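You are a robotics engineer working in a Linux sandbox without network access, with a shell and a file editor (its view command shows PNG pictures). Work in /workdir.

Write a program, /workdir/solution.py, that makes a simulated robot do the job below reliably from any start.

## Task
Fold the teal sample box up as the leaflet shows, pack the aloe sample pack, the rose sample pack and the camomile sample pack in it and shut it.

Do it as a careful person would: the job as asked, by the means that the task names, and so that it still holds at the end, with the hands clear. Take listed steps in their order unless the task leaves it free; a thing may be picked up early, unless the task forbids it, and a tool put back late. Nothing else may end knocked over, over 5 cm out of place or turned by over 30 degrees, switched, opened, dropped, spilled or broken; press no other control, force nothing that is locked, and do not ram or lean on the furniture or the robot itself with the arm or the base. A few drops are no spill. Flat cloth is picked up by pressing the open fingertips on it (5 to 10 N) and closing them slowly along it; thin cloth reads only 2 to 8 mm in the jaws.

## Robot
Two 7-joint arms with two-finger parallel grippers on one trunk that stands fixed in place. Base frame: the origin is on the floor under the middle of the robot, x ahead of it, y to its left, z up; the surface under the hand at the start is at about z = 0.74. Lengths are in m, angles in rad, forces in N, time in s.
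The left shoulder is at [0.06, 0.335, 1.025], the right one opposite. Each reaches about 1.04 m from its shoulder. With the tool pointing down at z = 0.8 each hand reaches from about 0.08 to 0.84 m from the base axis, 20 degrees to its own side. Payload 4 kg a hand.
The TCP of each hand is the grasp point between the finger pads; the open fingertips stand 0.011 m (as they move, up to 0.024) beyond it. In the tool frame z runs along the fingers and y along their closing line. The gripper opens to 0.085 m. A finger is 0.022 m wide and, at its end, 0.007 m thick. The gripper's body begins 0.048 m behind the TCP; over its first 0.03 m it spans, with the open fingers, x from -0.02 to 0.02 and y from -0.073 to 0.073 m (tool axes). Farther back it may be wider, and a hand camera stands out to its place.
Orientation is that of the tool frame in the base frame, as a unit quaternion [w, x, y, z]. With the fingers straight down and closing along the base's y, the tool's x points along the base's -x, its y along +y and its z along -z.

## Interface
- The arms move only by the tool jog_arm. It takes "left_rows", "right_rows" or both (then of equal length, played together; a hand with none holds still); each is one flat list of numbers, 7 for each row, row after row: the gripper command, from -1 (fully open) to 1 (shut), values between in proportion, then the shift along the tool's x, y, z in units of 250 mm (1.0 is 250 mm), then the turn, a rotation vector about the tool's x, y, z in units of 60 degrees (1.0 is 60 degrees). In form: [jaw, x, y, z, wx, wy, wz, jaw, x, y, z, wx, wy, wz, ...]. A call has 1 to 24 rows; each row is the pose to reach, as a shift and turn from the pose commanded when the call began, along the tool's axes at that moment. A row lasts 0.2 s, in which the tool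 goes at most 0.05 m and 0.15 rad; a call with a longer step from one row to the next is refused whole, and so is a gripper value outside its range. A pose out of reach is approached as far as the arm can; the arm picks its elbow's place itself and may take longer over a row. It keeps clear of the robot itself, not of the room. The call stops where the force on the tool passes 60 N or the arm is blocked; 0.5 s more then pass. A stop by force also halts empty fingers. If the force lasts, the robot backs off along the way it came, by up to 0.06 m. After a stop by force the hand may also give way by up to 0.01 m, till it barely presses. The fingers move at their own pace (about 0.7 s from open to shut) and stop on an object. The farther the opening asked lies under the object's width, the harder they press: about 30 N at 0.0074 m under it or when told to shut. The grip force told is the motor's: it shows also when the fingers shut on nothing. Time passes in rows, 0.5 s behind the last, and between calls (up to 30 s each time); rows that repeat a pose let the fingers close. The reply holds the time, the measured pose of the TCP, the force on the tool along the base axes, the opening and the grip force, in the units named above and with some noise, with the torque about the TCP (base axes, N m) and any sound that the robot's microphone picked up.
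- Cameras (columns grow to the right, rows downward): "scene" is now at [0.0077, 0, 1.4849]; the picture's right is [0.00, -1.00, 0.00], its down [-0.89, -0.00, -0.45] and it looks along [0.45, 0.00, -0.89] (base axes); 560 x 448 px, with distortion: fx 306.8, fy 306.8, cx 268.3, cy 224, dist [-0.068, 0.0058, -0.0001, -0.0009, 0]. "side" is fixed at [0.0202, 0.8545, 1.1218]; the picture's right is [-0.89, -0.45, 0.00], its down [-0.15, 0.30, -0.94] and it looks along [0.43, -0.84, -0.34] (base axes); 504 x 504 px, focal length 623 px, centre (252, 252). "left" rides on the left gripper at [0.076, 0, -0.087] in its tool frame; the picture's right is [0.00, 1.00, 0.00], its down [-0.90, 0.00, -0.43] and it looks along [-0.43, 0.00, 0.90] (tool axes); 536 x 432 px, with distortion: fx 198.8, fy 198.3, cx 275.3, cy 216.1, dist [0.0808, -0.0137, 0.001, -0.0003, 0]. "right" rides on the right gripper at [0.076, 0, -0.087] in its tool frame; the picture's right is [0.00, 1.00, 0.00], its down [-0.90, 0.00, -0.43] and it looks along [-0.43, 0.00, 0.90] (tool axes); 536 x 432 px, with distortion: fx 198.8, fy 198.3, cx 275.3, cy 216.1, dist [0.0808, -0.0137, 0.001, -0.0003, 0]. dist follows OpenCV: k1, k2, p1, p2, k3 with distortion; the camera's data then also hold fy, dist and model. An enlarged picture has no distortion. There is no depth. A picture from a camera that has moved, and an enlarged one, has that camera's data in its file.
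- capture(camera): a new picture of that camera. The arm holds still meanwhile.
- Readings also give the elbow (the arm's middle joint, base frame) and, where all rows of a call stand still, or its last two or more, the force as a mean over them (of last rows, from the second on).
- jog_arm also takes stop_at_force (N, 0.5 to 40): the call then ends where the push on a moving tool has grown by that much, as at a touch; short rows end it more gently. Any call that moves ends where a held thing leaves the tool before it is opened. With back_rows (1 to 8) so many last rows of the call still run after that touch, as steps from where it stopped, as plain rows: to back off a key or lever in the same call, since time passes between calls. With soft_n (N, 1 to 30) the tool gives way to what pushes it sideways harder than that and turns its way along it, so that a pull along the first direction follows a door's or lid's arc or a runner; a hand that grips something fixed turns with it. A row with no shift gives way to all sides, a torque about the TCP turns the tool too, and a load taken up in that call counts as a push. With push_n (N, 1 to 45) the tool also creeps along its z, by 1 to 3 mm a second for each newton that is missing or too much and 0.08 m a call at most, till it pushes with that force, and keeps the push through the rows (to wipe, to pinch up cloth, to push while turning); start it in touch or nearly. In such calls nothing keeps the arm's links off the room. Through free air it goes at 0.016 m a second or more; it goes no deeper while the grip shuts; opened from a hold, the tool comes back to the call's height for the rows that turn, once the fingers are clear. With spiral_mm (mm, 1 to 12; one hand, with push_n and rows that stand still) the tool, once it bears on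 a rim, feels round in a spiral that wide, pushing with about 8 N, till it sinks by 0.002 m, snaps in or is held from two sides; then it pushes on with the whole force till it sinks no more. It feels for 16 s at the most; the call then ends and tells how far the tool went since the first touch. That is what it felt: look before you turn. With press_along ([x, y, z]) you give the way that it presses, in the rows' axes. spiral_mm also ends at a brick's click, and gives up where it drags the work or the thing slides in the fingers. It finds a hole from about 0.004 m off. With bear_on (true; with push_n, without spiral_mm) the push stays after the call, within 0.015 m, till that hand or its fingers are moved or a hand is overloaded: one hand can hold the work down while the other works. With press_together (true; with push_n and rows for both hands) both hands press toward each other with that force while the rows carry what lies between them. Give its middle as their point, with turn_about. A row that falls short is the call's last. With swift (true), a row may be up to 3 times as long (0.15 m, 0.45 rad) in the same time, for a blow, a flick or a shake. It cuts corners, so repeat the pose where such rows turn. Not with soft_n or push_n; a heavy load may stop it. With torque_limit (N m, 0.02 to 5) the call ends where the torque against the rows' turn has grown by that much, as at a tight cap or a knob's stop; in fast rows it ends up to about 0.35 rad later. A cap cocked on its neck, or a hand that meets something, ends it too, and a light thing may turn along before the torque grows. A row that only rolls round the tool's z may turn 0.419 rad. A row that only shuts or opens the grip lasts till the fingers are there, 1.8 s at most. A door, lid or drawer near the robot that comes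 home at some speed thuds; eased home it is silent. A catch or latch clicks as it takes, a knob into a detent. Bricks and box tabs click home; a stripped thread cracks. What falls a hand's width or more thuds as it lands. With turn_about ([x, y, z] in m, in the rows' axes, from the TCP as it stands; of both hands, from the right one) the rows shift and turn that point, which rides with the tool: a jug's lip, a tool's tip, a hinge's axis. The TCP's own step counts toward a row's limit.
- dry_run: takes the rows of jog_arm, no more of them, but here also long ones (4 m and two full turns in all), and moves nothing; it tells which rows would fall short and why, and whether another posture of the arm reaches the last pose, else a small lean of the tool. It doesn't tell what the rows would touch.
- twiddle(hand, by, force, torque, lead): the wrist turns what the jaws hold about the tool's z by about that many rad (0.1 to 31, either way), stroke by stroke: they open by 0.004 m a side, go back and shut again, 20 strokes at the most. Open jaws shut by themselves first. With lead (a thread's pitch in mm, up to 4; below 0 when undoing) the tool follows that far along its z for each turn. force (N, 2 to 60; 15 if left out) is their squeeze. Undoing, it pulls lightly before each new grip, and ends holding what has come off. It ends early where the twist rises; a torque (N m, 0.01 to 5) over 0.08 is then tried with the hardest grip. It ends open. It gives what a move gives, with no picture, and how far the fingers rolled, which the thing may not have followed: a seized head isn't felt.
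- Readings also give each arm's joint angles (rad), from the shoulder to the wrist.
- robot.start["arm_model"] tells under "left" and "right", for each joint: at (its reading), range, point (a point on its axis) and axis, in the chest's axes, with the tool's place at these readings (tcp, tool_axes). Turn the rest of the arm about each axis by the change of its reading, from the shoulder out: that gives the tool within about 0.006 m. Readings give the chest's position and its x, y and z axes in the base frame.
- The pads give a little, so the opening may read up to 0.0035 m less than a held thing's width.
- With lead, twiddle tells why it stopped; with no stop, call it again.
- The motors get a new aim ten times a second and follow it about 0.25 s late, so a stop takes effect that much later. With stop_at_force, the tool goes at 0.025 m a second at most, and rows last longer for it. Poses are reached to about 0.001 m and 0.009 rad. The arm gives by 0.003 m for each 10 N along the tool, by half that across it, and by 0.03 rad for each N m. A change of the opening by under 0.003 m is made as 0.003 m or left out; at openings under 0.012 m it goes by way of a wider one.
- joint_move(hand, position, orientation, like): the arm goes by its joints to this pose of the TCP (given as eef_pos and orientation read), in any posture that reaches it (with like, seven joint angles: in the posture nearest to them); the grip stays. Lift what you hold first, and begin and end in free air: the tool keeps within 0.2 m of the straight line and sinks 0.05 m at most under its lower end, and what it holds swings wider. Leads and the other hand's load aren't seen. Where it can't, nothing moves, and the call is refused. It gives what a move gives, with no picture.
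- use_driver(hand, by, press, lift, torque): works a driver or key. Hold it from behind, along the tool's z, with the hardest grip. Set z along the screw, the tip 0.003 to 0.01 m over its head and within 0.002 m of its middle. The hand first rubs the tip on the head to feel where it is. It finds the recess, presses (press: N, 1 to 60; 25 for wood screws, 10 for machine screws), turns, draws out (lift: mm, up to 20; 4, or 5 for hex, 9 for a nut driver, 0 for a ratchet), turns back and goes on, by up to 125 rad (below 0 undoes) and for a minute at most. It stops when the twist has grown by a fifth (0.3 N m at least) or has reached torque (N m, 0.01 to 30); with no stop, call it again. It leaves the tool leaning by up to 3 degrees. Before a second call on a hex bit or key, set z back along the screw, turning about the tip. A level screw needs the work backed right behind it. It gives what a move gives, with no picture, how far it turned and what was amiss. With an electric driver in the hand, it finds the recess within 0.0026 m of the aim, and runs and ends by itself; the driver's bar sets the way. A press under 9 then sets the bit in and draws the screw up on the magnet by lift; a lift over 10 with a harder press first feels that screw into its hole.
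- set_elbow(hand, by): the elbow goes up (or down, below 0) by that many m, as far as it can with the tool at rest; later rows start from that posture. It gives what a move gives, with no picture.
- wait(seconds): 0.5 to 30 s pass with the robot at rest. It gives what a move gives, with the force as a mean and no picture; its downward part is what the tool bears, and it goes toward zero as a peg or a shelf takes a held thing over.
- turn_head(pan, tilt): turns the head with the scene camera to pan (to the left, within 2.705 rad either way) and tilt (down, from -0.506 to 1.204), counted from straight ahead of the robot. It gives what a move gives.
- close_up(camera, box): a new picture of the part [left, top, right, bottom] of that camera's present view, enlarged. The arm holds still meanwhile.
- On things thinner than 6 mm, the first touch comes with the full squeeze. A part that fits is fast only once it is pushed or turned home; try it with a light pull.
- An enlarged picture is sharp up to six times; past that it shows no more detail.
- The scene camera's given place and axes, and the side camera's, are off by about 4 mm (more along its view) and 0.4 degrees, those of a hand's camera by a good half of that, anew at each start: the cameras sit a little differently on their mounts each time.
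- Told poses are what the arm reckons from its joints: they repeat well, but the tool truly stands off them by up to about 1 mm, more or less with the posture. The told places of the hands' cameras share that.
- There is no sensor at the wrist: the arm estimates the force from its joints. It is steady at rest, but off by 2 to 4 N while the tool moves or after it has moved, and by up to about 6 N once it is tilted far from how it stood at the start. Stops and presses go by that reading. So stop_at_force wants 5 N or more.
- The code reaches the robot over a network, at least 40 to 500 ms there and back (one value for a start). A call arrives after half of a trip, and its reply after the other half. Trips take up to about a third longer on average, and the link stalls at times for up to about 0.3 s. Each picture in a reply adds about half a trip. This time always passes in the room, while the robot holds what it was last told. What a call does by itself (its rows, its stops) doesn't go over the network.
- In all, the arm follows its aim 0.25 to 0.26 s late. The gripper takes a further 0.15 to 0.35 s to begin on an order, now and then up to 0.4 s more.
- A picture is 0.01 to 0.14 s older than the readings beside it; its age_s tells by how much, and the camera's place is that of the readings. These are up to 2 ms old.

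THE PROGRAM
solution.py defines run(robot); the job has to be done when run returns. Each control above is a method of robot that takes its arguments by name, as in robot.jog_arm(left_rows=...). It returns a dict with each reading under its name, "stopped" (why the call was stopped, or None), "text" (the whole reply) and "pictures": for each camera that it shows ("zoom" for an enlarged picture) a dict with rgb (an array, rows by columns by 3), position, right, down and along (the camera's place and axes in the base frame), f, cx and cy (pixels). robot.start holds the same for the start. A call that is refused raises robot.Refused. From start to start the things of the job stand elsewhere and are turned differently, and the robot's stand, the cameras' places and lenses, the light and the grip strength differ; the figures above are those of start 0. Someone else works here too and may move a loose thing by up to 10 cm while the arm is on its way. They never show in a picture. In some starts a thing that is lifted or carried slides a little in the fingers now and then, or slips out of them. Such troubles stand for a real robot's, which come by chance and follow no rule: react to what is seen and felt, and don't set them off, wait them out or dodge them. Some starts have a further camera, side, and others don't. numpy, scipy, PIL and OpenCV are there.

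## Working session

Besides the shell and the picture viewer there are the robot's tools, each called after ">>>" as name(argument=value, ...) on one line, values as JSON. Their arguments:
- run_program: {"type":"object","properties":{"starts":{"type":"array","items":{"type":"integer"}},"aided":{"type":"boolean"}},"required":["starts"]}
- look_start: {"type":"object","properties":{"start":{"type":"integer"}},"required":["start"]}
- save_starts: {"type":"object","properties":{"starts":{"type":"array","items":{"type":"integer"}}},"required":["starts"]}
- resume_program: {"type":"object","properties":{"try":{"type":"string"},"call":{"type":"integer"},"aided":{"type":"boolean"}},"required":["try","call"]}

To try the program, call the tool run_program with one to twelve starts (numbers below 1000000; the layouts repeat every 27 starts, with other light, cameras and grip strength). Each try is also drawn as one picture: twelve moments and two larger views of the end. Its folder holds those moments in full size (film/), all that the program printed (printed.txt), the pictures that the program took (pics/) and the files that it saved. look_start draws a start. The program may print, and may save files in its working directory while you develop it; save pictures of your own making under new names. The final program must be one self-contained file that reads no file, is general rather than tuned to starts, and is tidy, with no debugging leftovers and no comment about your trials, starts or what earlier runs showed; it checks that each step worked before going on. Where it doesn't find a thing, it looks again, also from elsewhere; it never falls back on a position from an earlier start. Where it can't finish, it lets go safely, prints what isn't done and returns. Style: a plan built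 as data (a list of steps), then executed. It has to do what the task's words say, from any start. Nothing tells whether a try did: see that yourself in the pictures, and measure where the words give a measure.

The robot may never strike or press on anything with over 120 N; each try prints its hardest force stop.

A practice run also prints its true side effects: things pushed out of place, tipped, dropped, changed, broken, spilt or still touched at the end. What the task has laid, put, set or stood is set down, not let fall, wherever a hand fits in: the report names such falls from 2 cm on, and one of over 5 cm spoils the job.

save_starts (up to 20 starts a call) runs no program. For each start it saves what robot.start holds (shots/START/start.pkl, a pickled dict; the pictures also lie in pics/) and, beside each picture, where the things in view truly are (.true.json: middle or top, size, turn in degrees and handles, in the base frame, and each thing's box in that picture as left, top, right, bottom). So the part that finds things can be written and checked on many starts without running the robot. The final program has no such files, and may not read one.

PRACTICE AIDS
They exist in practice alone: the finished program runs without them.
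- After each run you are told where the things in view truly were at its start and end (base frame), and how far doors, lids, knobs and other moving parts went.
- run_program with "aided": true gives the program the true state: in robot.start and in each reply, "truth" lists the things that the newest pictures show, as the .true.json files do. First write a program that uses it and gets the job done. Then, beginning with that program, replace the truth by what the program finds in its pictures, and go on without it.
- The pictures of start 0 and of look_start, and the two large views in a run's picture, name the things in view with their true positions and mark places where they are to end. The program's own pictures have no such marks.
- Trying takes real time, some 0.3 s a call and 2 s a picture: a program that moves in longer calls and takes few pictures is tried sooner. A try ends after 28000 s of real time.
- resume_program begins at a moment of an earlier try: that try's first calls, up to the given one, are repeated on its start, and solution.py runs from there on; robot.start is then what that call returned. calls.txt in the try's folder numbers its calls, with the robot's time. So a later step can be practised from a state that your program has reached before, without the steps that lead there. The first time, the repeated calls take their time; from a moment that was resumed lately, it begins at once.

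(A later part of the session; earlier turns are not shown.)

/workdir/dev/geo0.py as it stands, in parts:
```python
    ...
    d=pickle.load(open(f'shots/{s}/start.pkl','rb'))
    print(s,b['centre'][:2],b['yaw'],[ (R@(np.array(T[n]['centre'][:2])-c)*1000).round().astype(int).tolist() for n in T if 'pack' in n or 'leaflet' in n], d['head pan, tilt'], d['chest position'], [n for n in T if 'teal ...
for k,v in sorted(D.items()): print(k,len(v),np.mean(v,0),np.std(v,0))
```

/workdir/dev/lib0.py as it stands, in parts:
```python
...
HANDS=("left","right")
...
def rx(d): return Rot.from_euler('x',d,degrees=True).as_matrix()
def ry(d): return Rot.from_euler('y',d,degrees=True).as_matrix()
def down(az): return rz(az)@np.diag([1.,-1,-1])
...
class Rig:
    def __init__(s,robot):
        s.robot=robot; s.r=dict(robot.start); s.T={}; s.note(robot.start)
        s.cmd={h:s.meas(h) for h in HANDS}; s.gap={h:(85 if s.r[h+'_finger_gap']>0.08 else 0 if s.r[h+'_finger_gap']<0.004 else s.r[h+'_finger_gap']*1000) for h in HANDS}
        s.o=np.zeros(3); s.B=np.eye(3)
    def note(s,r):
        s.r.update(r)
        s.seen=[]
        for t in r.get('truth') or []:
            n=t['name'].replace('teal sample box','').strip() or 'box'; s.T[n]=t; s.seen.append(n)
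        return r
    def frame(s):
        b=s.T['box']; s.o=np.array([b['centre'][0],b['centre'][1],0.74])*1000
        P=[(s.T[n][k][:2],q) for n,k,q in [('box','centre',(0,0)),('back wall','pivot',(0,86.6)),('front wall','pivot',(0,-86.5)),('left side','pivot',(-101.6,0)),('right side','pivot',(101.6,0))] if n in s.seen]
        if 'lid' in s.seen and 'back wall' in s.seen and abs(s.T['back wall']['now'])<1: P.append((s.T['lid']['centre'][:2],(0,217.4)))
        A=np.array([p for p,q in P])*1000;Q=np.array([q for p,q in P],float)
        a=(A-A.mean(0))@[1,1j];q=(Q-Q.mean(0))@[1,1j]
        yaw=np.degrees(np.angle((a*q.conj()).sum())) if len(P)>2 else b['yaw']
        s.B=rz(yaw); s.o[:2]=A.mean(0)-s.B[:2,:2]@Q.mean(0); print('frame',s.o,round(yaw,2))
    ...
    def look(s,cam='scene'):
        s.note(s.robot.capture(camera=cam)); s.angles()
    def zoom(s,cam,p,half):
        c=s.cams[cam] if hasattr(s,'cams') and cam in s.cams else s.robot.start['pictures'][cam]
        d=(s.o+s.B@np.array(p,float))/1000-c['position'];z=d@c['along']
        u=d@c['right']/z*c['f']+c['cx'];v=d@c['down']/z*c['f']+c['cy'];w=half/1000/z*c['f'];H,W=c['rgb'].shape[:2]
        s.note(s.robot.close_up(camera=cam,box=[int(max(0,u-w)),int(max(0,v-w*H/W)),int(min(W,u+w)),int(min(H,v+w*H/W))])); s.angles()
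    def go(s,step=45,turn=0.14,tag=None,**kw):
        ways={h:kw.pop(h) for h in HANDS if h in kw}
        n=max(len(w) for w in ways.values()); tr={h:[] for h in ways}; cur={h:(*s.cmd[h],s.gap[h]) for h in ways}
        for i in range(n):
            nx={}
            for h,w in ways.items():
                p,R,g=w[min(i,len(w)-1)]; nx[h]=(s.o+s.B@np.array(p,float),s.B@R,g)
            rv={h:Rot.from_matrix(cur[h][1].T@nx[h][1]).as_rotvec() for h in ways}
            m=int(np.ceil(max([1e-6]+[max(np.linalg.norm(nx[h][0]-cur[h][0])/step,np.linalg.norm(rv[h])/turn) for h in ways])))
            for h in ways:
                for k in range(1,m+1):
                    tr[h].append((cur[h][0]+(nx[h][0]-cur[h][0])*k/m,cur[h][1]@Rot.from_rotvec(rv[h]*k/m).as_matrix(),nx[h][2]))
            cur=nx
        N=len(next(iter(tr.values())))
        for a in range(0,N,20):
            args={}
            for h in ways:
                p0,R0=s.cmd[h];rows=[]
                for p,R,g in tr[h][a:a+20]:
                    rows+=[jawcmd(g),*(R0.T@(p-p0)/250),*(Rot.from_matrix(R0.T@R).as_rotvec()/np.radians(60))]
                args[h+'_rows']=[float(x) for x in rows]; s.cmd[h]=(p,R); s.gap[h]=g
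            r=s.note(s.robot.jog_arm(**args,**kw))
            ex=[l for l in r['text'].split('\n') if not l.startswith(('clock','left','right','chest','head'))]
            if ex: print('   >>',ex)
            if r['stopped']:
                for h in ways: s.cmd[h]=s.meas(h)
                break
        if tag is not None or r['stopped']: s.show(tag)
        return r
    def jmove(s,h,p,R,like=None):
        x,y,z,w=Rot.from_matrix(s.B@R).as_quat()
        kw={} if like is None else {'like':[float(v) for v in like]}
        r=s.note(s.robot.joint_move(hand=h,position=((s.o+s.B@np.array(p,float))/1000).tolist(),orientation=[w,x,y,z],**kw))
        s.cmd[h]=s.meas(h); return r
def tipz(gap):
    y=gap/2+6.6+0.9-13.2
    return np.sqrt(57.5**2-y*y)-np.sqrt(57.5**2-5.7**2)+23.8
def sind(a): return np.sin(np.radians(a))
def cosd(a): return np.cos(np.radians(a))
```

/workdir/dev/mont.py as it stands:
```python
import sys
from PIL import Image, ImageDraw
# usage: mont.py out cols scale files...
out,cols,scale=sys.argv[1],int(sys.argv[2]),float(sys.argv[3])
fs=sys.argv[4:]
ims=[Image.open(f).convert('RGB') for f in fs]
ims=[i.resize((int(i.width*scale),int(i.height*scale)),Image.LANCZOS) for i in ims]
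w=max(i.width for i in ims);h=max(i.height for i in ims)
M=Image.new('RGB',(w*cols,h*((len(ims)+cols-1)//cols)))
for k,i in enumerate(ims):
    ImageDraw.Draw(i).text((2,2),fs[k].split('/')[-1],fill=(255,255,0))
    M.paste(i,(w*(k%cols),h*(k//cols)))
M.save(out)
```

```bash
cd /workdir
python3 - <<'E'
s=open('dev/lib0.py').read()
s=s.replace("('clock','left','right','chest','head')","('clock','left_','right_','left joints','right joints','chest','head')")
s+='''
class Arm:
    def __init__(s,start,h):
        m=start['arm_model'][h]; s.at=np.array(m['at']); s.lim=np.array(m['range']); s.pt=np.array(m['point'])*1000; s.ax=np.array(m['axis']); s.ax/=np.linalg.norm(s.ax,axis=1)[:,None]
        s.tcp=np.array(m['tcp'])*1000; s.R=np.array(m['tool_axes']).T; s.base=np.array(start['chest position'])*1000; s.side=1 if h=='left' else -1
    def fk(s,q):
        Rs=Rot.from_rotvec(s.ax*(np.array(q)-s.at)[:,None]).as_matrix(); R=np.eye(3); t=s.base.copy(); P=[];A=[]
        for i in range(7):
            P.append(R@s.pt[i]+t);A.append(R@s.ax[i]); R=R@Rs[i]; t=P[-1]-R@s.pt[i]
        return R@s.tcp+t,R@s.R,np.array(P),np.array(A)
    def ik(s,p,R,q0,swivel=25):
        q=np.array(q0,float)
        for it in range(80):
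            t,Rt,P,A=s.fk(q); w=p-R[:,2]*np.linalg.norm(t-P[5]); d=w-P[1]; d/=np.linalg.norm(d)
            n=np.cross([0,0,1],d); n/=np.linalg.norm(n); up=np.cross(d,n); n=n*s.side*cosd(swivel)-up*sind(swivel)
            e=np.r_[p-t,300*Rot.from_matrix(R@Rt.T).as_rotvec(),-(P[3]-P[1])@n]
            J=np.vstack([np.cross(A,t-P).T,300*A.T,np.r_[np.cross(A[:3],P[3]-P[:3])@n,0,0,0,0]])
            dq=np.linalg.solve(J.T@J+200*np.eye(7),J.T@e); q+=dq/max(1,np.abs(dq).max()/0.3)
            if np.abs(e).max()<0.3: break
        q=(q+np.pi)%(2*np.pi)-np.pi
        return q,np.abs(e[:6]).max()
def place(g,h,p,R,swivel=25):
    if not hasattr(g,'arms'): g.arms={k:Arm(g.robot.start if 'arm_model' in g.robot.start else MODEL,k) for k in HANDS}
    q,e=g.arms[h].ik(g.o+g.B@np.array(p,float),g.B@R,g.r[h+'_joint angles'],swivel)
    r=g.jmove(h,p,R,q)
    dq=np.abs(np.array(g.r[h+'_joint angles'])-q).max()
    if dq>0.1 or e>1 or r['stopped']: print('place',h,e,q.round(2).tolist(),g.r[h+'_joint angles'],r['stopped'])
'''
import pickle
d=pickle.load(open('shots/0/start.pkl','rb'))
s+='MODEL='+repr({k:d[k] for k in ('arm_model','chest position')})+'\n'
open('dev/lib0.py','w').write(s)
E
python3 - <<'E'
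import sys,pickle; sys.path.insert(0,'dev')
from lib0 import *
for k in (1,6,17):
    d=pickle.load(open(f'shots/{k}/start.pkl','rb'))
    for h in HANDS:
        a=Arm(MODEL,h); print(d[h+'_joint angles'],a.fk(d[h+'_joint angles'])[0]-np.array(d[h+'_eef_pos'])*1000)
        q,e=a.ik(np.array([450,120,800.]),down(0),d[h+'_joint angles']); print(q.round(2).tolist(),e,a.fk(q)[2][3])
E
cat > dev/e1.py <<'E'
def run(robot):
    g=Rig(robot); g.frame()
    RL=ry(20)@down(-90)
    place(g,'left',(60,0,200),RL)
    g.go(left=[((60,0,200),RL,0),((35,0,35),RL,0)])
    for face,d in (('in',8),('back',8),('side',8),('in',12),('back',12),('side',12)):
        if face=='in': RR=ry(-2.5)@down(90); gp=85; off=RR@np.array([0,-42.5,tipz(85)])
        if face=='back': RR=down(90); gp=0; off=RR@np.array([0,7,23.8])
        if face=='side': RR=down(180); gp=0; off=RR@np.array([-11,0,23.8])
        def W(x,z): return (np.array([x,0,z])-off,RR,gp)
        place(g,'right',W(-156,100)[0],RR)
        g.go(right=[W(-135,100)]*3+[W(-135,20),W(-135,0),W(-135,0),W(-135,20)],step=25)
        g.go(left=[((35,0,10),RL,0)],step=8); g.look(); g.frame()
        g.go(right=[W(-155,8),W(-155,-1),W(-155,-1)],step=10,tag=f'---{face} {d}')
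        g.go(right=[W(-150.5+d,-1),W(-150.5+d,-1)],step=4,tag='push')
        g.go(right=[W(-101.6-49*cosd(a)+d,49*sind(a)) for a in (4,8,12,16,20)],tag=20); g.look()
        g.go(right=[W(-160,17),W(-160,60)],left=[((35,0,10),RL,0),((35,0,35),RL,0)],step=15); g.look()
E
cat dev/lib0.py dev/e1.py > solution.py
```

```text
[-0.229, 0.326, -0.571, 1.408, 0.175, 1.457, 2.803] [ 0.6 -0.   0.2]
[0.08, 0.76, -0.63, 1.83, 0.63, 0.77, -1.05] 0.013886486484226373 [ 345.2  313.8 1333.7]
[0.005, 0.557, -0.6, 1.398, 0.318, 1.283, 2.519] [-0.  -0.1  0.3]
[0.61, 0.98, -0.51, 1.23, 0.48, 1.05, -1.17] 0.008783179085655781 [ 347.7 -135.1 1262.2]
[0.108, 0.578, -0.522, 1.325, 0.284, 1.311, 2.512] [-0.3 -0.3 -0.2]
[0.08, 0.76, -0.63, 1.83, 0.63, 0.77, -1.05] 0.02537763040501611 [ 345.2  313.8 1333.7]
[-0.435, 0.654, -0.986, 1.414, 0.546, 1.361, 2.574] [-0.5 -0.2 -0.2]
[0.61, 0.98, -0.51, 1.23, 0.48, 1.05, -1.17] 0.00606930136639487 [ 347.7 -135.1 1262.2]
[0.089, 0.616, -0.602, 1.311, 0.344, 1.318, 2.452] [-0.1 -0.3 -0.2]
[0.08, 0.76, -0.63, 1.83, 0.63, 0.77, -1.05] 0.12852395555574958 [ 345.2  313.8 1333.7]
[0.712, 0.635, 1.339, 1.669, -0.635, 1.353, -2.412] [-0.1 -0.6  0. ]
[1.12, 1.89, 2.68, 1.26, -2.5, 2.36, -0.48] 0.007402258399565653 [249.3  20.8 888.7]
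```

>>> run_program(starts=[26], aided=true)

```text
start 26: the program ran to its end; ended at 114 s after 62 calls; force stops 0; side effects: none; picture: runs/011_start26/film.png
truly, at the start (base frame, m): teal sample box middle [0.484, 0.105, 0.741], turned 2.0 degrees; aloe sample pack middle [0.409, -0.161, 0.752], turned -88.0 degrees; teal sample box inside top [0.484, 0.107, 0.743], turned 2.0 degrees; rose sample pack middle [0.492, -0.164, 0.752], turned -82.0 degrees; camomile sample pack middle [0.632, -0.136, 0.752], turned -95.0 degrees; teal sample box inner wall middle [0.488, -0.061, 0.741], turned to -0.0 degrees (shut 90.0, open 0.0); teal sample box wall top middle [0.488, -0.034, 0.741], turned to -0.0 degrees (shut 90.0, open 0.0); teal sample box back wall middle [0.481, 0.216, 0.741], turned to -0.0 degrees (shut 90.0, open 0.0); teal sample box right back ear middle [0.606, 0.219, 0.741], turned to 0.0 degrees (shut 90.0, open 0.0); teal sample box front wall middle [0.487, -0.006, 0.741], turned to -0.0 degrees (shut 90.0, open 0.0); teal sample box right side middle [0.61, 0.109, 0.741], turned to 0.0 degrees (shut 90.0, open 0.0); teal sample box lid middle [0.478, 0.322, 0.741], turned to 0.0 degrees (shut 90.0, open 0.0); teal sample box right front ear middle [0.613, -0.004, 0.741], turned to -0.0 degrees (shut 90.0, open 0.0); teal sample box left back ear middle [0.355, 0.212, 0.741], turned to 0.0 degrees (shut 90.0, open 0.0); teal sample box right lid wing middle [0.593, 0.329, 0.741], turned to 0.0 degrees (shut 90.0, open 0.0); teal sample box left side middle [0.358, 0.102, 0.741], turned to 0.0 degrees (shut 90.0, open 0.0)
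truly, at the end (base frame, m): teal sample box middle [0.504, 0.101, 0.742], turned 1.0 degrees; aloe sample pack middle [0.409, -0.161, 0.752], turned -88.0 degrees; teal sample box inside top [0.503, 0.102, 0.743], turned 1.0 degrees; rose sample pack middle [0.492, -0.164, 0.752], turned -82.0 degrees; camomile sample pack middle [0.632, -0.136, 0.752], turned -95.0 degrees; teal sample box left side middle [0.377, 0.098, 0.742], turned to 1.1 degrees (shut 90.0, open 0.0); teal sample box right side middle [0.63, 0.104, 0.742], turned to 0.0 degrees (shut 90.0, open 0.0); teal sample box back wall middle [0.501, 0.212, 0.741], turned to -0.0 degrees (shut 90.0, open 0.0); teal sample box front wall middle [0.506, -0.011, 0.742], turned to 0.0 degrees (shut 90.0, open 0.0); teal sample box left back ear middle [0.375, 0.209, 0.742], turned to 0.4 degrees (shut 90.0, open 0.0); teal sample box wall top middle [0.507, -0.038, 0.742], turned to -0.0 degrees (shut 90.0, open 0.0); teal sample box left front ear middle [0.38, -0.015, 0.742], turned to 0.5 degrees (shut 90.0, open 0.0); teal sample box right back ear middle [0.627, 0.214, 0.742], turned to 0.1 degrees (shut 90.0, open 0.0); teal sample box right front ear middle [0.632, -0.009, 0.742], turned to 0.0 degrees (shut 90.0, open 0.0); teal sample box inner wall middle [0.507, -0.066, 0.742], turned to -0.0 degrees (shut 90.0, open 0.0); teal sample box lid middle [0.499, 0.318, 0.741], turned to 0.0 degrees (shut 90.0, open 0.0)
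truly, parts that move: teal sample box inner wall turns from 90 (shut) to 0 (open) degrees: -0 at the start, -0 to -0 on the way, -0 at the end; teal sample box wall top turns from 90 (shut) to 0 (open) degrees: -0 at the start, -0 to -0 on the way, -0 at the end; teal sample box back wall turns from 90 (shut) to 0 (open) degrees: -0 at the start, -0 to -0 on the way, -0 at the end; teal sample box right back ear turns from 90 (shut) to 0 (open) degrees: 0 at the start, 0 to 0.1 on the way, 0.1 at the end; teal sample box front wall turns from 90 (shut) to 0 (open) degrees: -0 at the start, -0 to -0 on the way, 0 at the end; teal sample box right side turns from 90 (shut) to 0 (open) degrees: 0 at the start, 0 to 0 on the way, 0 at the end; teal sample box lid turns from 90 (shut) to 0 (open) degrees: 0 at the start, 0 to 0 on the way, 0 at the end; teal sample box right front ear turns from 90 (shut) to 0 (open) degrees: -0 at the start, -0 to -0 on the way, 0 at the end
 -0.7 25.7] F[-3.7  3.1 29.7] g0.0 | r [-106.5    1.1   12.3] F[-8.5 -0.5  4.5] g85.6 
20 t 25.1 | l [37.2 -1.  25.8] F[-2.7  3.  30.1] g0.0 | r [-97.5  -0.2  29.8] F[-0.1 -1.  -0.6] g85.2 
    {} [ 2.3 -1.   1. ] 2.0 0
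    {} [ 1.3 -1.   2. ] 2.0 0
    {} [ 1.3 -1.   1. ] 2.0 0
frame [484.8 104.4 740. ] 1.45
---back 8 t 36.1 | l [34.1  0.4 25.8] F[-6.6  4.2 29.9] g0.0 | r [-162.7   -0.7   24. ] F[-0.7 -2.9  4.2] g0.0 
push t 38.0 | l [34.3  0.4 25.8] F[-6.3  4.1 29.7] g0.0 | r [-155.7    0.5   23.8] F[-8.4 -2.7  6.3] g0.0 
20 t 39.8 | l [36.  -0.2 25.8] F[-4.4  3.1 29.7] g0.0 | r [-146.7   -0.2   40. ] F[-0.  -0.6  0.3] g0.0 
    {} [ 2.2 -0.5  1. ] 2.0 0
    {} [ 1.2 -0.5  2. ] 2.0 0
    {} [ 2.2 -0.5  1. ] 2.0 0
frame [486.6 103.6 740. ] 1.49
---side 8 t 55.1 | l [33.2  0.5 25.6] F[-6.2  3.5 30.4] g0.0 | r [-166.4    0.3   23.8] F[-0.1  0.5  0.2] g0.0 
push t 57.0 | l [35.2 -0.1 25.8] F[-3.1  2.6 29. ] g0.0 | r [-159.5    1.    23.9] F[-8.2 -1.6  4.4] g0.0 
20 t 58.8 | l [35.6 -0.2 25.8] F[-3.   2.4 28.9] g0.0 | r [-151.2   -0.3   41.5] F[-0.4 -1.3 -0.2] g0.0 
    {} [ 2.4 -0.7  1. ] 1.0 0
    {} [ 2.4 -0.7  2. ] 1.0 0
    {} [ 2.4 -0.7  1. ] 1.0 0
frame [489.4 103.3 740. ] 1.47
---in 12 t 73.8 | l [32.3  0.2 25.7] F[-6.4  3.9 31.1] g0.0 | r [-114.    -0.2   12.7] F[-0.2 -0.3  2.2] g85.2 
push t 75.9 | l [35.4 -0.5 25.9] F[-1.1  3.1 28.4] g0.0 | r [-105.     0.2   12.2] F[-12.1  -2.3   4. ] g85.6 
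20 t 77.7 | l [37.2 -0.9 25.9] F[ 0.6  1.5 27.4] g0.0 | r [-94.2  -0.4  29.2] F[-0.4 -0.5 -0.1] g85.2 
    {} [ 5.5 -1.4  1. ] 1.0 0
    {} [ 4.5 -1.4  2. ] 1.0 0
    {} [ 4.6 -0.4  1. ] 1.0 0
frame [494.2 102.6 740. ] 1.37
---back 12 t 88.5 | l [30.4  0.7 25.6] F[-6.2  4.7 29. ] g0.0 | r [-163.    -0.3   23.8] F[-0.2 -0.3  4.7] g0.0 
push t 90.5 | l [32.3  0.2 25.7] F[-2.6  3.2 29. ] g0.0 | r [-153.3    0.3   24. ] F[-11.8  -1.2   8.2] g0.0 
20 t 92.5 | l [34.1 -0.2 25.8] F[-0.1  1.9 27.5] g0.0 | r [-150.2   -0.3   36.5] F[-8.   0.2 -1.9] g0.0 
    {'left side': 14} [ 3.8 -0.7  1. ] 1.0 0
    {} [ 4.8 -0.7  2. ] 1.0 0
    {} [ 4.8 -0.7  1. ] 1.0 0
frame [498.8 101.6 740. ] 1.32
---side 12 t 107.5 | l [31.   1.1 25.6] F[-6.6  4.2 30.4] g0.0 | r [-167.3    0.1   23.9] F[ 1.5 -0.9  2.7] g0.0 
push t 109.5 | l [34.3  0.2 25.6] F[-0.1  2.6 26.8] g0.0 | r [-158.5    0.    24. ] F[-11.4  -1.6   5.7] g0.0 
20 t 111.3 | l [35.6 -0.2 25.7] F[ 1.8  1.7 25.9] g0.0 | r [-147.2    0.3   40.9] F[0.3 0.9 0.8] g0.0 
    {} [ 5.2 -0.7  1. ] 1.0 0
    {} [ 5.2 -0.7  2. ] 1.0 0
```

```bash
cd /workdir; head -16 $(ls -d runs/* | tail -1)/printed.txt
```

```text
frame [483.7 105.1 740. ] 1.57
    {} [ 0.3 -0.1  1. ] 2.0 0
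frame [483.7 104.9 740. ] 1.57
---in 8 t 21.3 | l [35.2  0.  25.7] F[-6.6  4.6 30.4] g0.0 | r [-113.3    0.6   13.1] F[ 0.2 -1.   3.3] g85.2 
push t 23.1 | l [36.6 -0.7 25.7] F[-3.7  3.1 29.7] g0.0 | r [-106.5    1.1   12.3] F[-8.5 -0.5  4.5] g85.6 
20 t 25.1 | l [37.2 -1.  25.8] F[-2.7  3.  30.1] g0.0 | r [-97.5  -0.2  29.8] F[-0.1 -1.  -0.6] g85.2 
    {} [ 2.3 -1.   1. ] 2.0 0
    {} [ 1.3 -1.   2. ] 2.0 0
    {} [ 1.3 -1.   1. ] 2.0 0
frame [484.8 104.4 740. ] 1.45
---back 8 t 36.1 | l [34.1  0.4 25.8] F[-6.6  4.2 29.9] g0.0 | r [-162.7   -0.7   24. ] F[-0.7 -2.9  4.2] g0.0 
push t 38.0 | l [34.3  0.4 25.8] F[-6.3  4.1 29.7] g0.0 | r [-155.7    0.5   23.8] F[-8.4 -2.7  6.3] g0.0 
20 t 39.8 | l [36.  -0.2 25.8] F[-4.4  3.1 29.7] g0.0 | r [-146.7   -0.2   40. ] F[-0.  -0.6  0.3] g0.0 
    {} [ 2.2 -0.5  1. ] 2.0 0
    {} [ 1.2 -0.5  2. ] 2.0 0
    {} [ 2.2 -0.5  1. ] 2.0 0
```

```bash
cd /workdir
cat >> dev/lib0.py <<'E'
def ori(az,lx=0,ly=0): return rx(-ly)@ry(lx)@down(az)
def at(R,p,gap=0,off=(0,0,0),jaw=None):
    return (np.array(p,float)-R@(np.array(off,float)+[0,0,tipz(gap)]),R,gap if jaw is None else jaw)
def moved(w,M=np.eye(3),piv=(0,0,0),d=(0,0,0)):
    piv=np.array(piv,float); return (M@(w[0]-piv)+piv+d,M@w[1],w[2])
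def up(w,z): return moved(w,d=(0,0,z))
def lin(a,b,n): return np.linspace(a,b,n)
def hold(g,h,R,x,y,press=13,z=3):
    zz=z+abs(R[2,0])*11+abs(R[2,1])*7
    g.go(**{h:[at(R,(x,y,90)),at(R,(x,y,zz+6))]}); g.go(**{h:[at(R,(x,y,zz-press))]},step=6,tag='hold')
def cur(g,h): return (g.B.T@(g.cmd[h][0]-g.o),g.B.T@g.cmd[h][1],g.gap[h])
E
cat > dev/s1.py <<'E'
def s_push(g):
    R=ori(0)
    place(g,'left',(170,75,200),R); place(g,'right',(-150,-150,200),ori(90))
    g.go(left=[at(R,(170,75,10),85),at(R,(170,75,0.3),85)]); g.go(left=[at(R,(161.5-62,75,0.3),85)],step=8,tag='pushed')
    g.go(left=[at(R,(105,75,3),85),at(R,(105,75,150),0)]); g.look(); g.frame()
def s_near(g):
    hold(g,'left',ori(0,10,10),60,0)
    def W(x,z,lean,gap): return at(ori(90,-lean),(x,0,z),gap,(0,-gap/2,0))
    g.go(right=[W(-153,100,15,85),W(-153,10,15,85)]); g.go(right=[W(-153,-15,15,85)],step=10)
    g.go(right=[W(-101.6-49*cosd(a)+4+5,49*sind(a)-15,15,85) for a in lin(0,50,11)],step=5,tag='50'); g.look()
    def P(A,r=36): return W(-101.6-r*cosd(A)-1.5*sind(A),1.5+r*sind(A)-1.5*cosd(A),0,26)
    g.go(right=[W(-112,28,5,45),W(-103,33,0,26)]+[P(a) for a in lin(100,150,6)]+[P(150)]*10,step=6,tag='over'); g.look()
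    g.go(right=[P(a) for a in lin(150,90,4)]+[W(-120,36,0,36)],step=10); g.look(); g.frame()
def s_far(g):
    G=at(ori(90,-5,-10),(-102.5,0,12),3,jaw=0)
    g.go(right=[(G[0],G[1],30),G,G,G],step=10,tag='grip')
    RL=ori(0,15)
    def W(x,z,R=RL): return at(R,(x,0,z),0,(-11,0,0))
    g.go(left=[up(cur(g,'left'),50),W(165,40),W(165,8)])
    g.go(right=[moved(G,rx(-a),(0,300,0)) for a in lin(0,8,5)],tag='lift'); g.zoom('side',(0,50,40),200)
    print(g.T.get('right side'))
    g.go(left=[W(142,8)],step=5,tag='touch')
    g.go(right=[moved(G,rx(-a),(0,300,0)) for a in lin(8,0,9)],left=[W(x,8) for x in lin(142,137,9)],tag='lower'); g.zoom('side',(0,50,40),200)
    for x,z in ((131,8),(125,9),(118,14)):
        g.go(left=[W(x,z)],step=3,tag='sq'); g.look()
    def P(A,r=36): return W(101.6+r*cosd(A)+1.5*sind(A),1.5+r*sind(A)-1.5*cosd(A),ori(0))
    g.go(left=[P(90,30)]+[P(a) for a in lin(100,150,6)]+[P(150)]*10,step=6,tag='over'); g.look()
    g.go(left=[P(a) for a in lin(150,90,4)]+[W(120,40),W(120,150)],step=15)
    g.go(right=[(G[0],G[1],30)]*3+[up((G[0],G[1],30),100)]); g.zoom('side',(0,50,40),200); g.frame()
E
cat > dev/e1.py <<'E'
def run(robot):
    g=Rig(robot); g.frame()
    s_push(g); s_near(g); s_far(g)
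E
cat dev/lib0.py dev/s1.py dev/e1.py > solution.py
cat > dev/last.sh <<'E'
#!/bin/bash
# montage of zoom pictures of the latest run: last.sh cols scale [sed range]
d=$(ls -d /workdir/runs/* | tail -1); echo $d; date; tail -1 $d/calls.txt
python3 /workdir/dev/mont.py /workdir/pics/m.png $1 $2 $(ls $d/pics/*zoom.png | sed -n "${3:-p}")
E
chmod +x dev/last.sh
```

```text
(no output)
```

>>> run_program(starts=[26], aided=true)

```text
start 26: the program ran to its end; ended at 78 s after 36 calls; force stops 0; side effects: none; picture: runs/012_start26/film.png
truly, at the start (base frame, m): teal sample box middle [0.484, 0.105, 0.741], turned 2.0 degrees; aloe sample pack middle [0.409, -0.161, 0.752], turned -88.0 degrees; teal sample box inside top [0.484, 0.107, 0.743], turned 2.0 degrees; rose sample pack middle [0.492, -0.164, 0.752], turned -82.0 degrees; camomile sample pack middle [0.632, -0.136, 0.752], turned -95.0 degrees; teal sample box inner wall middle [0.488, -0.061, 0.741], turned to -0.0 degrees (shut 90.0, open 0.0); teal sample box wall top middle [0.488, -0.034, 0.741], turned to -0.0 degrees (shut 90.0, open 0.0); teal sample box back wall middle [0.481, 0.216, 0.741], turned to -0.0 degrees (shut 90.0, open 0.0); teal sample box right back ear middle [0.606, 0.219, 0.741], turned to 0.0 degrees (shut 90.0, open 0.0); teal sample box front wall middle [0.487, -0.006, 0.741], turned to -0.0 degrees (shut 90.0, open 0.0); teal sample box right side middle [0.61, 0.109, 0.741], turned to 0.0 degrees (shut 90.0, open 0.0); teal sample box lid middle [0.478, 0.322, 0.741], turned to 0.0 degrees (shut 90.0, open 0.0); teal sample box right front ear middle [0.613, -0.004, 0.741], turned to -0.0 degrees (shut 90.0, open 0.0); teal sample box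 left back ear middle [0.355, 0.212, 0.741], turned to 0.0 degrees (shut 90.0, open 0.0); teal sample box right lid wing middle [0.593, 0.329, 0.741], turned to 0.0 degrees (shut 90.0, open 0.0); teal sample box left side middle [0.358, 0.102, 0.741], turned to 0.0 degrees (shut 90.0, open 0.0)
truly, at the end (base frame, m): teal sample box middle [0.429, 0.104, 0.759], turned -1.0 degrees; aloe sample pack middle [0.409, -0.161, 0.752], turned -88.0 degrees; teal sample box inside top [0.428, 0.106, 0.76], turned -1.0 degrees; rose sample pack middle [0.492, -0.164, 0.752], turned -82.0 degrees; camomile sample pack middle [0.632, -0.136, 0.752], turned -95.0 degrees; teal sample box left side middle [0.32, 0.106, 0.768], turned to 77.6 degrees (shut 90.0, open 0.0); teal sample box left front ear middle [0.317, -0.007, 0.768], turned to -1.0 degrees (shut 90.0, open 0.0); teal sample box right side middle [0.548, 0.102, 0.757], turned to -47.1 degrees (shut 90.0, open 0.0); teal sample box left back ear middle [0.321, 0.216, 0.768], turned to -1.4 degrees (shut 90.0, open 0.0); teal sample box right back ear middle [0.55, 0.213, 0.757], turned to 0.0 degrees (shut 90.0, open 0.0); teal sample box front wall middle [0.427, -0.007, 0.758], turned to -0.0 degrees (shut 90.0, open 0.0); teal sample box right front ear middle [0.546, -0.01, 0.756], turned to -0.3 degrees (shut 90.0, open 0.0); teal sample box back wall middle [0.43, 0.215, 0.759], turned to -0.1 degrees (shut 90.0, open 0.0); teal sample box wall top middle [0.427, -0.035, 0.758], turned to -0.1 degrees (shut 90.0, open 0.0); teal sample box inner wall middle [0.426, -0.062, 0.758], turned to -0.1 degrees (shut 90.0, open 0.0); teal sample box right lid wing middle [0.547, 0.323, 0.775], turned to 0.4 degrees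 (shut 90.0, open 0.0)
truly, parts that move: teal sample box inner wall turns from 90 (shut) to 0 (open) degrees: -0 at the start, -0.1 to -0 on the way, -0.1 at the end; teal sample box wall top turns from 90 (shut) to 0 (open) degrees: -0 at the start, -0.1 to -0 on the way, -0.1 at the end; teal sample box back wall turns from 90 (shut) to 0 (open) degrees: -0 at the start, -0.1 to 2.4 on the way, -0.1 at the end; teal sample box right back ear turns from 90 (shut) to 0 (open) degrees: 0 at the start, 0 to 0.3 on the way, 0 at the end; teal sample box front wall turns from 90 (shut) to 0 (open) degrees: -0 at the start, -0 to 1.6 on the way, -0 at the end; teal sample box right side turns from 90 (shut) to 0 (open) degrees: 0 at the start, -109.8 to 1.4 on the way, -47.1 at the end; teal sample box lid turns from 90 (shut) to 0 (open) degrees: 0 at the start, 0 to 0 on the way, -0 at the end; teal sample box right front ear turns from 90 (shut) to 0 (open) degrees: -0 at the start, -0.3 to -0 on the way, -0.3 at the end
frame [483.7 105.1 740. ] 1.57
pushed t 20.9 | l [100.   74.8  11.4] F[ 1.5  0.1 -0.2] g85.2 | r [-150.3 -150.6  200.2] F[-0.1 -0.7  0. ] g85.2 
    {} [-61.6   2.6   2. ] 0.0 0
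frame [421.6 106.2 740. ] 0.47
hold t 27.0 | l [64.5  3.8 27.8] F[-5.5  3.7 25.5] g0.0 | r [ -85.7 -155.1  200.4] F[0.  0.  0.1] g85.2 
50 t 33.9 | l [69.   2.5 27.5] F[ 1.   1.2 22. ] g0.0 | r [-88.5   0.6  41.9] F[-5.1 -0.9 -2.9] g85.2 
    {'left side': 47} [ 5.4 -1.2  2. ] 0.0 0
over t 41.1 | l [69.1  2.5 27.5] F[ 1.3  1.4 21.6] g0.0 | r [-58.8   1.7  48.5] F[-3.2 -0.3  8.3] g26.4 
    {'left side': 137, 'left back ear': -5, 'left front ear': -5} [ 5.4 -1.2  1. ] 0.0 0
    {'left side': 78} [ 5.4 -1.2  1. ] 0.0 0
frame [426.7 105.3 740. ] 0.11
grip t 48.2 | l [64.   3.7 27.5] F[ 1.1  1.3 21.8] g0.0 | r [-105.3   -3.3   35. ] F[-1.2 -0.1  2. ] g3.2 
lift t 52.4 | l [182.1  -0.9  28.7] F[ 0.4 -0.1 -0.7] g0.0 | r [-104.6    4.8   77.8] F[ 0.3 -1.8 -0.4] g2.8 
    {'left side': 81, 'back wall': 2} [ 0.3  0.7 36. ] -1.0 9
{'name': 'teal sample box right side', 'centre': [0.553, 0.104, 0.768], 'moves': 'turns', 'axis': [-0.01, -0.99, 0.14], 'pivot': [0.528, 0.104, 0.769], 'now': 1.3, 'shut_open': [90.0, 0.0]}
touch t 54.7 | l [160.7  -0.3  28.9] F[ 3.  -0.2  1. ] g0.0 | r [-106.4    4.8   77.6] F[-2.9 -0.7  0.1] g2.8 
lower t 57.3 | l [157.5   0.3  29.6] F[ 5.7 -0.5  0.5] g0.0 | r [-108.8   -3.1   35.3] F[-5.1 -0.5  0.6] g2.8 
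    {'left side': 91} [-4.7 -0.2 11. ] 0.0 5
sq t 59.0 | l [154.1   0.4  31.3] F[10.4  0.2  0.4] g0.0 | r [-111.4   -2.7   35.2] F[-9.  -1.1  2.3] g2.8 
    {'left side': 92} [-7.7 -0.2 12. ] 0.0 6
sq t 60.9 | l [150.8   1.6  33.1] F[14.7  0.1  1. ] g0.0 | r [-114.6   -2.2   35.1] F[-13.5   0.7   5. ] g2.8 
    {'left side': 93} [-10.7   0.8  13. ] 0.0 6
sq t 62.9 | l [147.1   2.7  39.8] F[19.2 -0.3  2. ] g0.0 | r [-117.2   -2.    35.1] F[-16.6  -1.1   4.8] g2.8 
    {'left side': 95, 'back wall': 2} [-13.7   0.8  15. ] 0.0 8
over t 70.4 | l [90.6  0.4 49.8] F[13.6  2.7  5.3] g0.0 | r [-111.6   -2.8   35.5] F[-10.3  -1.2   3. ] g2.8 
    {'left side': 113, 'right side': -110, 'left back ear': -2, 'front wall': 2, 'back wall': 2, 'left lid wing': 8} [-18.7  -0.2  49. ] -1.0 27
    {'left side': 78, 'right side': -47} [ 2.3 -1.3 19. ] -1.0 8
frame [428.6 104.4 740. ] -0.91
```

```bash
cd /workdir; dev/last.sh 3 1
```

```text
/workdir/runs/012_start26
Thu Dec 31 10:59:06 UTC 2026
36 77.5 s close_up
```

View /workdir/pics/m.png

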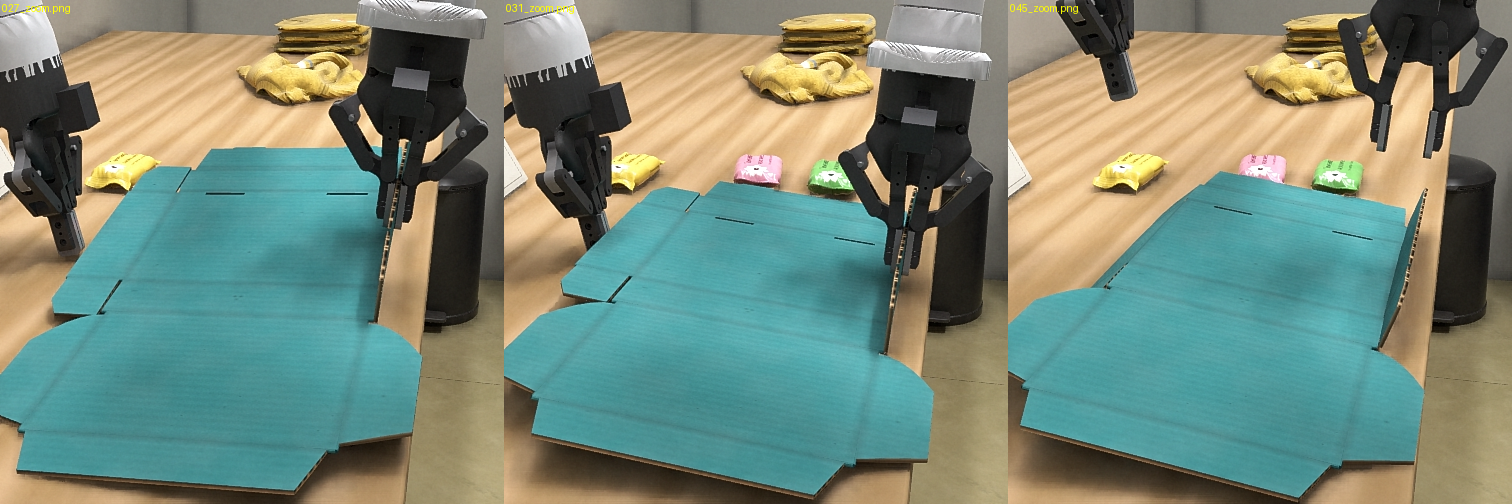

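```bash
cd /workdir
python3 - <<'E'
s=open('dev/lib0.py').read()
s=s.replace("s.T={}; s.note(robot.start)\n","s.T={}; s.cams={}; s.note(robot.start)\n        if 'arm_model' not in robot.start or robot.start.get('clock',1)>0: s.note(robot.wait(seconds=0.5)); s.note(robot.capture(camera='side')); s.note(robot.capture(camera='scene'))\n")
s=s.replace("        s.seen=[]\n","        s.seen=[]; s.cams.update(r.get('pictures') or {})\n")
s=s.replace("Arm(g.robot.start if 'arm_model' in g.robot.start else MODEL,k)","Arm(MODEL,k)")
s=s.replace("g.r[h+'_joint angles'],swivel)","[0.2,0.8,-0.6,1.5,0.5,1.0,0],swivel)")
open('dev/lib0.py','w').write(s)
s=open('dev/s1.py').read()
s=s[:s.index("    g.go(right=[moved(G,rx(-a),(0,300,0)) for a in lin(8,0,9)]")]
s=s.replace("g.zoom('side',(0,50,40),200)\n    print(g.T.get('right side'))","")
s+='''    g.go(right=[moved(G,rx(-a),(0,300,0)) for a in lin(8,0,9)],left=[W(x,8) for x in lin(142,140,9)],tag='lower')
    def H(gap,z): return at(ori(90),(-103.5,0,z),gap,(0,-gap/2,0))
    g.go(right=[H(gp,14) for gp in lin(8,60,14)]+[H(60,14)],tag='opened'); g.look()
    g.go(left=[W(136,8)],tag='pre')
    g.go(right=[H(60,z) for z in lin(14,-12,8)],left=[W(x,8) for x in lin(136,128,8)],tag='press'); g.zoom('side',(0,50,40),200)
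    g.go(left=[W(101.6+49*cosd(a)-15,49*sind(a)-16) for a in lin(30,55,6)],step=3,tag='55'); g.look()
    def P(A,r=36): return W(98+r*cosd(A)+1.5*sind(A),1.5+r*sind(A)-1.5*cosd(A),ori(0))
    g.go(left=[P(90,30)]+[P(a) for a in lin(100,150,6)]+[P(150)]*10,step=6,tag='over'); g.look()
    g.go(left=[P(a) for a in lin(150,90,4)]+[W(120,40),W(120,150)],step=15)
    g.go(right=[H(60,14),moved(H(60,14),d=(-15,0,0)),moved(H(60,100),d=(-15,0,0))]); g.look(); g.frame()
def ear(g,h,R,sx,sy,A=150,r=42,z=22):
    def E(a):
        n=np.array([-sx*cosd(a),-sy*sind(a),0]); d=np.array([-sx*sind(a),sy*cosd(a),0])
        ext=abs(n@R[:,0])*11+abs(n@R[:,1])*11
        return at(R,np.array([sx*103,sy*83.2,z])+r*d-n*(1.5+ext),0)
    g.go(**{h:[up(E(-20),70),E(-20)]})
    g.go(**{h:[E(a) for a in lin(-20,A,18)]+[E(A)]*2},tag='ear'); g.zoom('side',(sx*60,sy*60,40),130)
    g.go(**{h:[E(a) for a in lin(A,50,8)]+[up(E(50),70)]}); g.look()
def s_fears(g):
    g.go(right=[up(cur(g,'right'),30),((-100,-120,150),ori(90),0)])
    hold(g,'left',ori(0,0,25),0,60,8)
    ear(g,'right',ori(90),-1,-1); ear(g,'right',ori(90),1,-1)
    g.go(left=[up(cur(g,'left'),100)]); g.look(); g.frame()
'''
open('dev/s1.py','w').write(s)
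E
cat > dev/e1.py <<'E'
def run(robot):
    g=Rig(robot); g.frame()
    s_push(g); s_near(g); s_far(g); s_fears(g)
E
cat dev/lib0.py dev/s1.py dev/e1.py > solution.py
```

```text
(no output)
```

>>> run_program(starts=[26], aided=true)

```text
start 26: the program ran to its end; ended at 113 s after 50 calls; force stops 0; side effects: none; picture: runs/013_start26/film.png
truly, at the start (base frame, m): teal sample box middle [0.484, 0.105, 0.741], turned 2.0 degrees; aloe sample pack middle [0.409, -0.161, 0.752], turned -88.0 degrees; teal sample box inside top [0.484, 0.107, 0.743], turned 2.0 degrees; rose sample pack middle [0.492, -0.164, 0.752], turned -82.0 degrees; camomile sample pack middle [0.632, -0.136, 0.752], turned -95.0 degrees; teal sample box inner wall middle [0.488, -0.061, 0.741], turned to -0.0 degrees (shut 90.0, open 0.0); teal sample box wall top middle [0.488, -0.034, 0.741], turned to -0.0 degrees (shut 90.0, open 0.0); teal sample box back wall middle [0.481, 0.216, 0.741], turned to -0.0 degrees (shut 90.0, open 0.0); teal sample box right back ear middle [0.606, 0.219, 0.741], turned to 0.0 degrees (shut 90.0, open 0.0); teal sample box front wall middle [0.487, -0.006, 0.741], turned to -0.0 degrees (shut 90.0, open 0.0); teal sample box right side middle [0.61, 0.109, 0.741], turned to 0.0 degrees (shut 90.0, open 0.0); teal sample box lid middle [0.478, 0.322, 0.741], turned to 0.0 degrees (shut 90.0, open 0.0); teal sample box right front ear middle [0.613, -0.004, 0.741], turned to -0.0 degrees (shut 90.0, open 0.0); teal sample box left back ear middle [0.355, 0.212, 0.741], turned to 0.0 degrees (shut 90.0, open 0.0); teal sample box right lid wing middle [0.593, 0.329, 0.741], turned to 0.0 degrees (shut 90.0, open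 0.0); teal sample box left side middle [0.358, 0.102, 0.741], turned to 0.0 degrees (shut 90.0, open 0.0)
truly, at the end (base frame, m): teal sample box middle [0.43, 0.104, 0.742], turned 0.0 degrees; aloe sample pack middle [0.409, -0.161, 0.752], turned -88.0 degrees; teal sample box inside top [0.43, 0.106, 0.743], turned 0.0 degrees; rose sample pack middle [0.492, -0.164, 0.752], turned -82.0 degrees; camomile sample pack middle [0.632, -0.136, 0.752], turned -95.0 degrees; teal sample box right front ear middle [0.511, 0.015, 0.773], turned to 76.4 degrees (shut 90.0, open 0.0); teal sample box back wall middle [0.429, 0.216, 0.741], turned to -0.0 degrees (shut 90.0, open 0.0); teal sample box front wall middle [0.431, -0.007, 0.742], turned to 0.2 degrees (shut 90.0, open 0.0); teal sample box wall top middle [0.431, -0.035, 0.742], turned to -0.0 degrees (shut 90.0, open 0.0); teal sample box inner wall middle [0.431, -0.062, 0.742], turned to -0.0 degrees (shut 90.0, open 0.0); teal sample box left back ear middle [0.321, 0.214, 0.765], turned to -1.0 degrees (shut 90.0, open 0.0); teal sample box right back ear middle [0.538, 0.216, 0.765], turned to -0.7 degrees (shut 90.0, open 0.0); teal sample box right side middle [0.538, 0.105, 0.765], turned to 74.4 degrees (shut 90.0, open 0.0); teal sample box left side middle [0.322, 0.104, 0.765], turned to 75.2 degrees (shut 90.0, open 0.0); teal sample box left front ear middle [0.35, 0.013, 0.772], turned to 76.0 degrees (shut 90.0, open 0.0); teal sample box lid middle [0.429, 0.322, 0.741], turned to -0.0 degrees (shut 90.0, open 0.0)
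truly, parts that move: teal sample box inner wall turns from 90 (shut) to 0 (open) degrees: -0 at the start, -0 to -0 on the way, -0 at the end; teal sample box wall top turns from 90 (shut) to 0 (open) degrees: -0 at the start, -0 to -0 on the way, -0 at the end; teal sample box back wall turns from 90 (shut) to 0 (open) degrees: -0 at the start, -0.1 to 2.6 on the way, -0 at the end; teal sample box right back ear turns from 90 (shut) to 0 (open) degrees: 0 at the start, -7.1 to 0.2 on the way, -0.7 at the end; teal sample box front wall turns from 90 (shut) to 0 (open) degrees: -0 at the start, -0 to 0.8 on the way, 0.2 at the end; teal sample box right side turns from 90 (shut) to 0 (open) degrees: 0 at the start, 0 to 138 on the way, 74.4 at the end; teal sample box lid turns from 90 (shut) to 0 (open) degrees: 0 at the start, 0 to 0 on the way, -0 at the end; teal sample box right front ear turns from 90 (shut) to 0 (open) degrees: -0 at the start, -7.1 to 142.6 on the way, 76.4 at the end
[63.6  4.1 27.6] F[ 3.   0.4 20.2] g0.0 | r [-105.1   -4.2   35.7] F[-1.6  0.2  1.9] g3.2 
lift t 54.0 | l [181.8   0.   27.9] F[0.  0.6 0.8] g0.0 | r [-104.5    3.9   78.3] F[-0.5 -1.  -1.2] g3.2 
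touch t 55.8 | l [160.4   1.   29. ] F[ 4.2 -0.6 -1.1] g0.0 | r [-106.5    4.7   78. ] F[-4.7 -1.6  0.1] g2.8 
lower t 58.5 | l [159.2   0.2  28.8] F[5.1 0.8 0.4] g0.0 | r [-107.6   -3.4   36. ] F[-3.1  0.   1.5] g3.2 
opened t 62.5 | l [158.8   0.4  28.6] F[ 5.2 -0.1  0.2] g0.0 | r [-75.2   0.4  33. ] F[-6.1 -0.1 -0.5] g60.8 
    {'left side': 97} [-3.4 -0.4 13. ] 0.0 5
pre t 64.0 | l [156.4   0.5  29.2] F[ 7.2 -0.5 -0.1] g0.0 | r [-76.2   0.4  32.9] F[-7.1 -0.8 -0.3] g61.2 
press t 67.0 | l [149.6   1.4  29.9] F[ 9.8  1.1 -0.6] g0.0 | r [-77.4   2.2  20.5] F[-11.3  -6.3  27. ] g63.6 
    {'left side': 104, 'right side': 31} [-6.4  0.6  1. ] 0.0 0
55 t 70.5 | l [134.5   1.4  45.3] F[6.  1.5 0.4] g0.0 | r [-77.4   2.3  20.5] F[-11.2  -6.3  26.8] g63.6 
    {'left side': 103, 'right side': 58} [-6.4  0.6  1. ] 0.0 0
over t 77.8 | l [81.5  0.3 49.9] F[3.5 0.3 7.6] g0.0 | r [-77.1   2.7  20.4] F[-10.6  -5.3  26.2] g63.6 
    {'left side': 101, 'right side': 138, 'right back ear': -7, 'right front ear': -7} [-6.4  0.6  1. ] 0.0 0
   >> ['stopped in row 2 (right hand): the held thing left the tool; the commanded pose is now the measured one']
None t 83.0 | l [136.9   0.2 170.3] F[ 0.6 -0.3  0.3] g0.0 | r [-83.2  -0.2  33.1] F[ 0.2 -1.3  0.7] g59.6 stopped in row 2 (right hand): the held thing left the tool; the commanded pose is now the measured one
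    {'left side': 78, 'right side': 78} [ 3.6 -0.4  2. ] 0.0 0
frame [430.2 104.4 740. ] 0.44
hold t 89.6 | l [ 0.6 69.9 25.4] F[-0.3 -1.7 13. ] g0.0 | r [ -99.8 -120.1  149.6] F[-0.8  0.3  0.4] g0.0 
ear t 96.1 | l [ 0.7 69.9 25.4] F[-0.2 -1.6 13.1] g0.0 | r [-67.7 -55.5  45.7] F[ 0.1 -1.3  0.8] g0.0 
    {'left front ear': 142, 'left side': 76, 'right side': 78} [-0.2 -0.4  1. ] 0.0 0
    {'left front ear': 76, 'right side': 78, 'left side': 75} [-0.2 -0.4  1. ] 0.0 0
ear t 107.1 | l [ 0.7 69.9 25.3] F[-0.4 -1.5 14.9] g0.0 | r [ 67.5 -55.3  45.4] F[-0.1  0.3 -0.2] g0.0 
    {'right front ear': 142, 'right side': 74, 'left side': 75, 'left front ear': 76} [-0.2 -0.4  1. ] 0.0 0
    {'right front ear': 76, 'right side': 74, 'left side': 75, 'left front ear': 76} [-0.2 -0.4  1. ] 0.0 0
    {'right front ear': 76, 'right side': 74, 'left side': 75, 'left front ear': 76} [-0.2 -0.4  2. ] 0.0 0
frame [429.6 104.4 740. ] 0.23
```

```bash
cd /workdir; dev/last.sh 3 1
```

```text
/workdir/runs/013_start26
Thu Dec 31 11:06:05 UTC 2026
50 112.9 s capture
```

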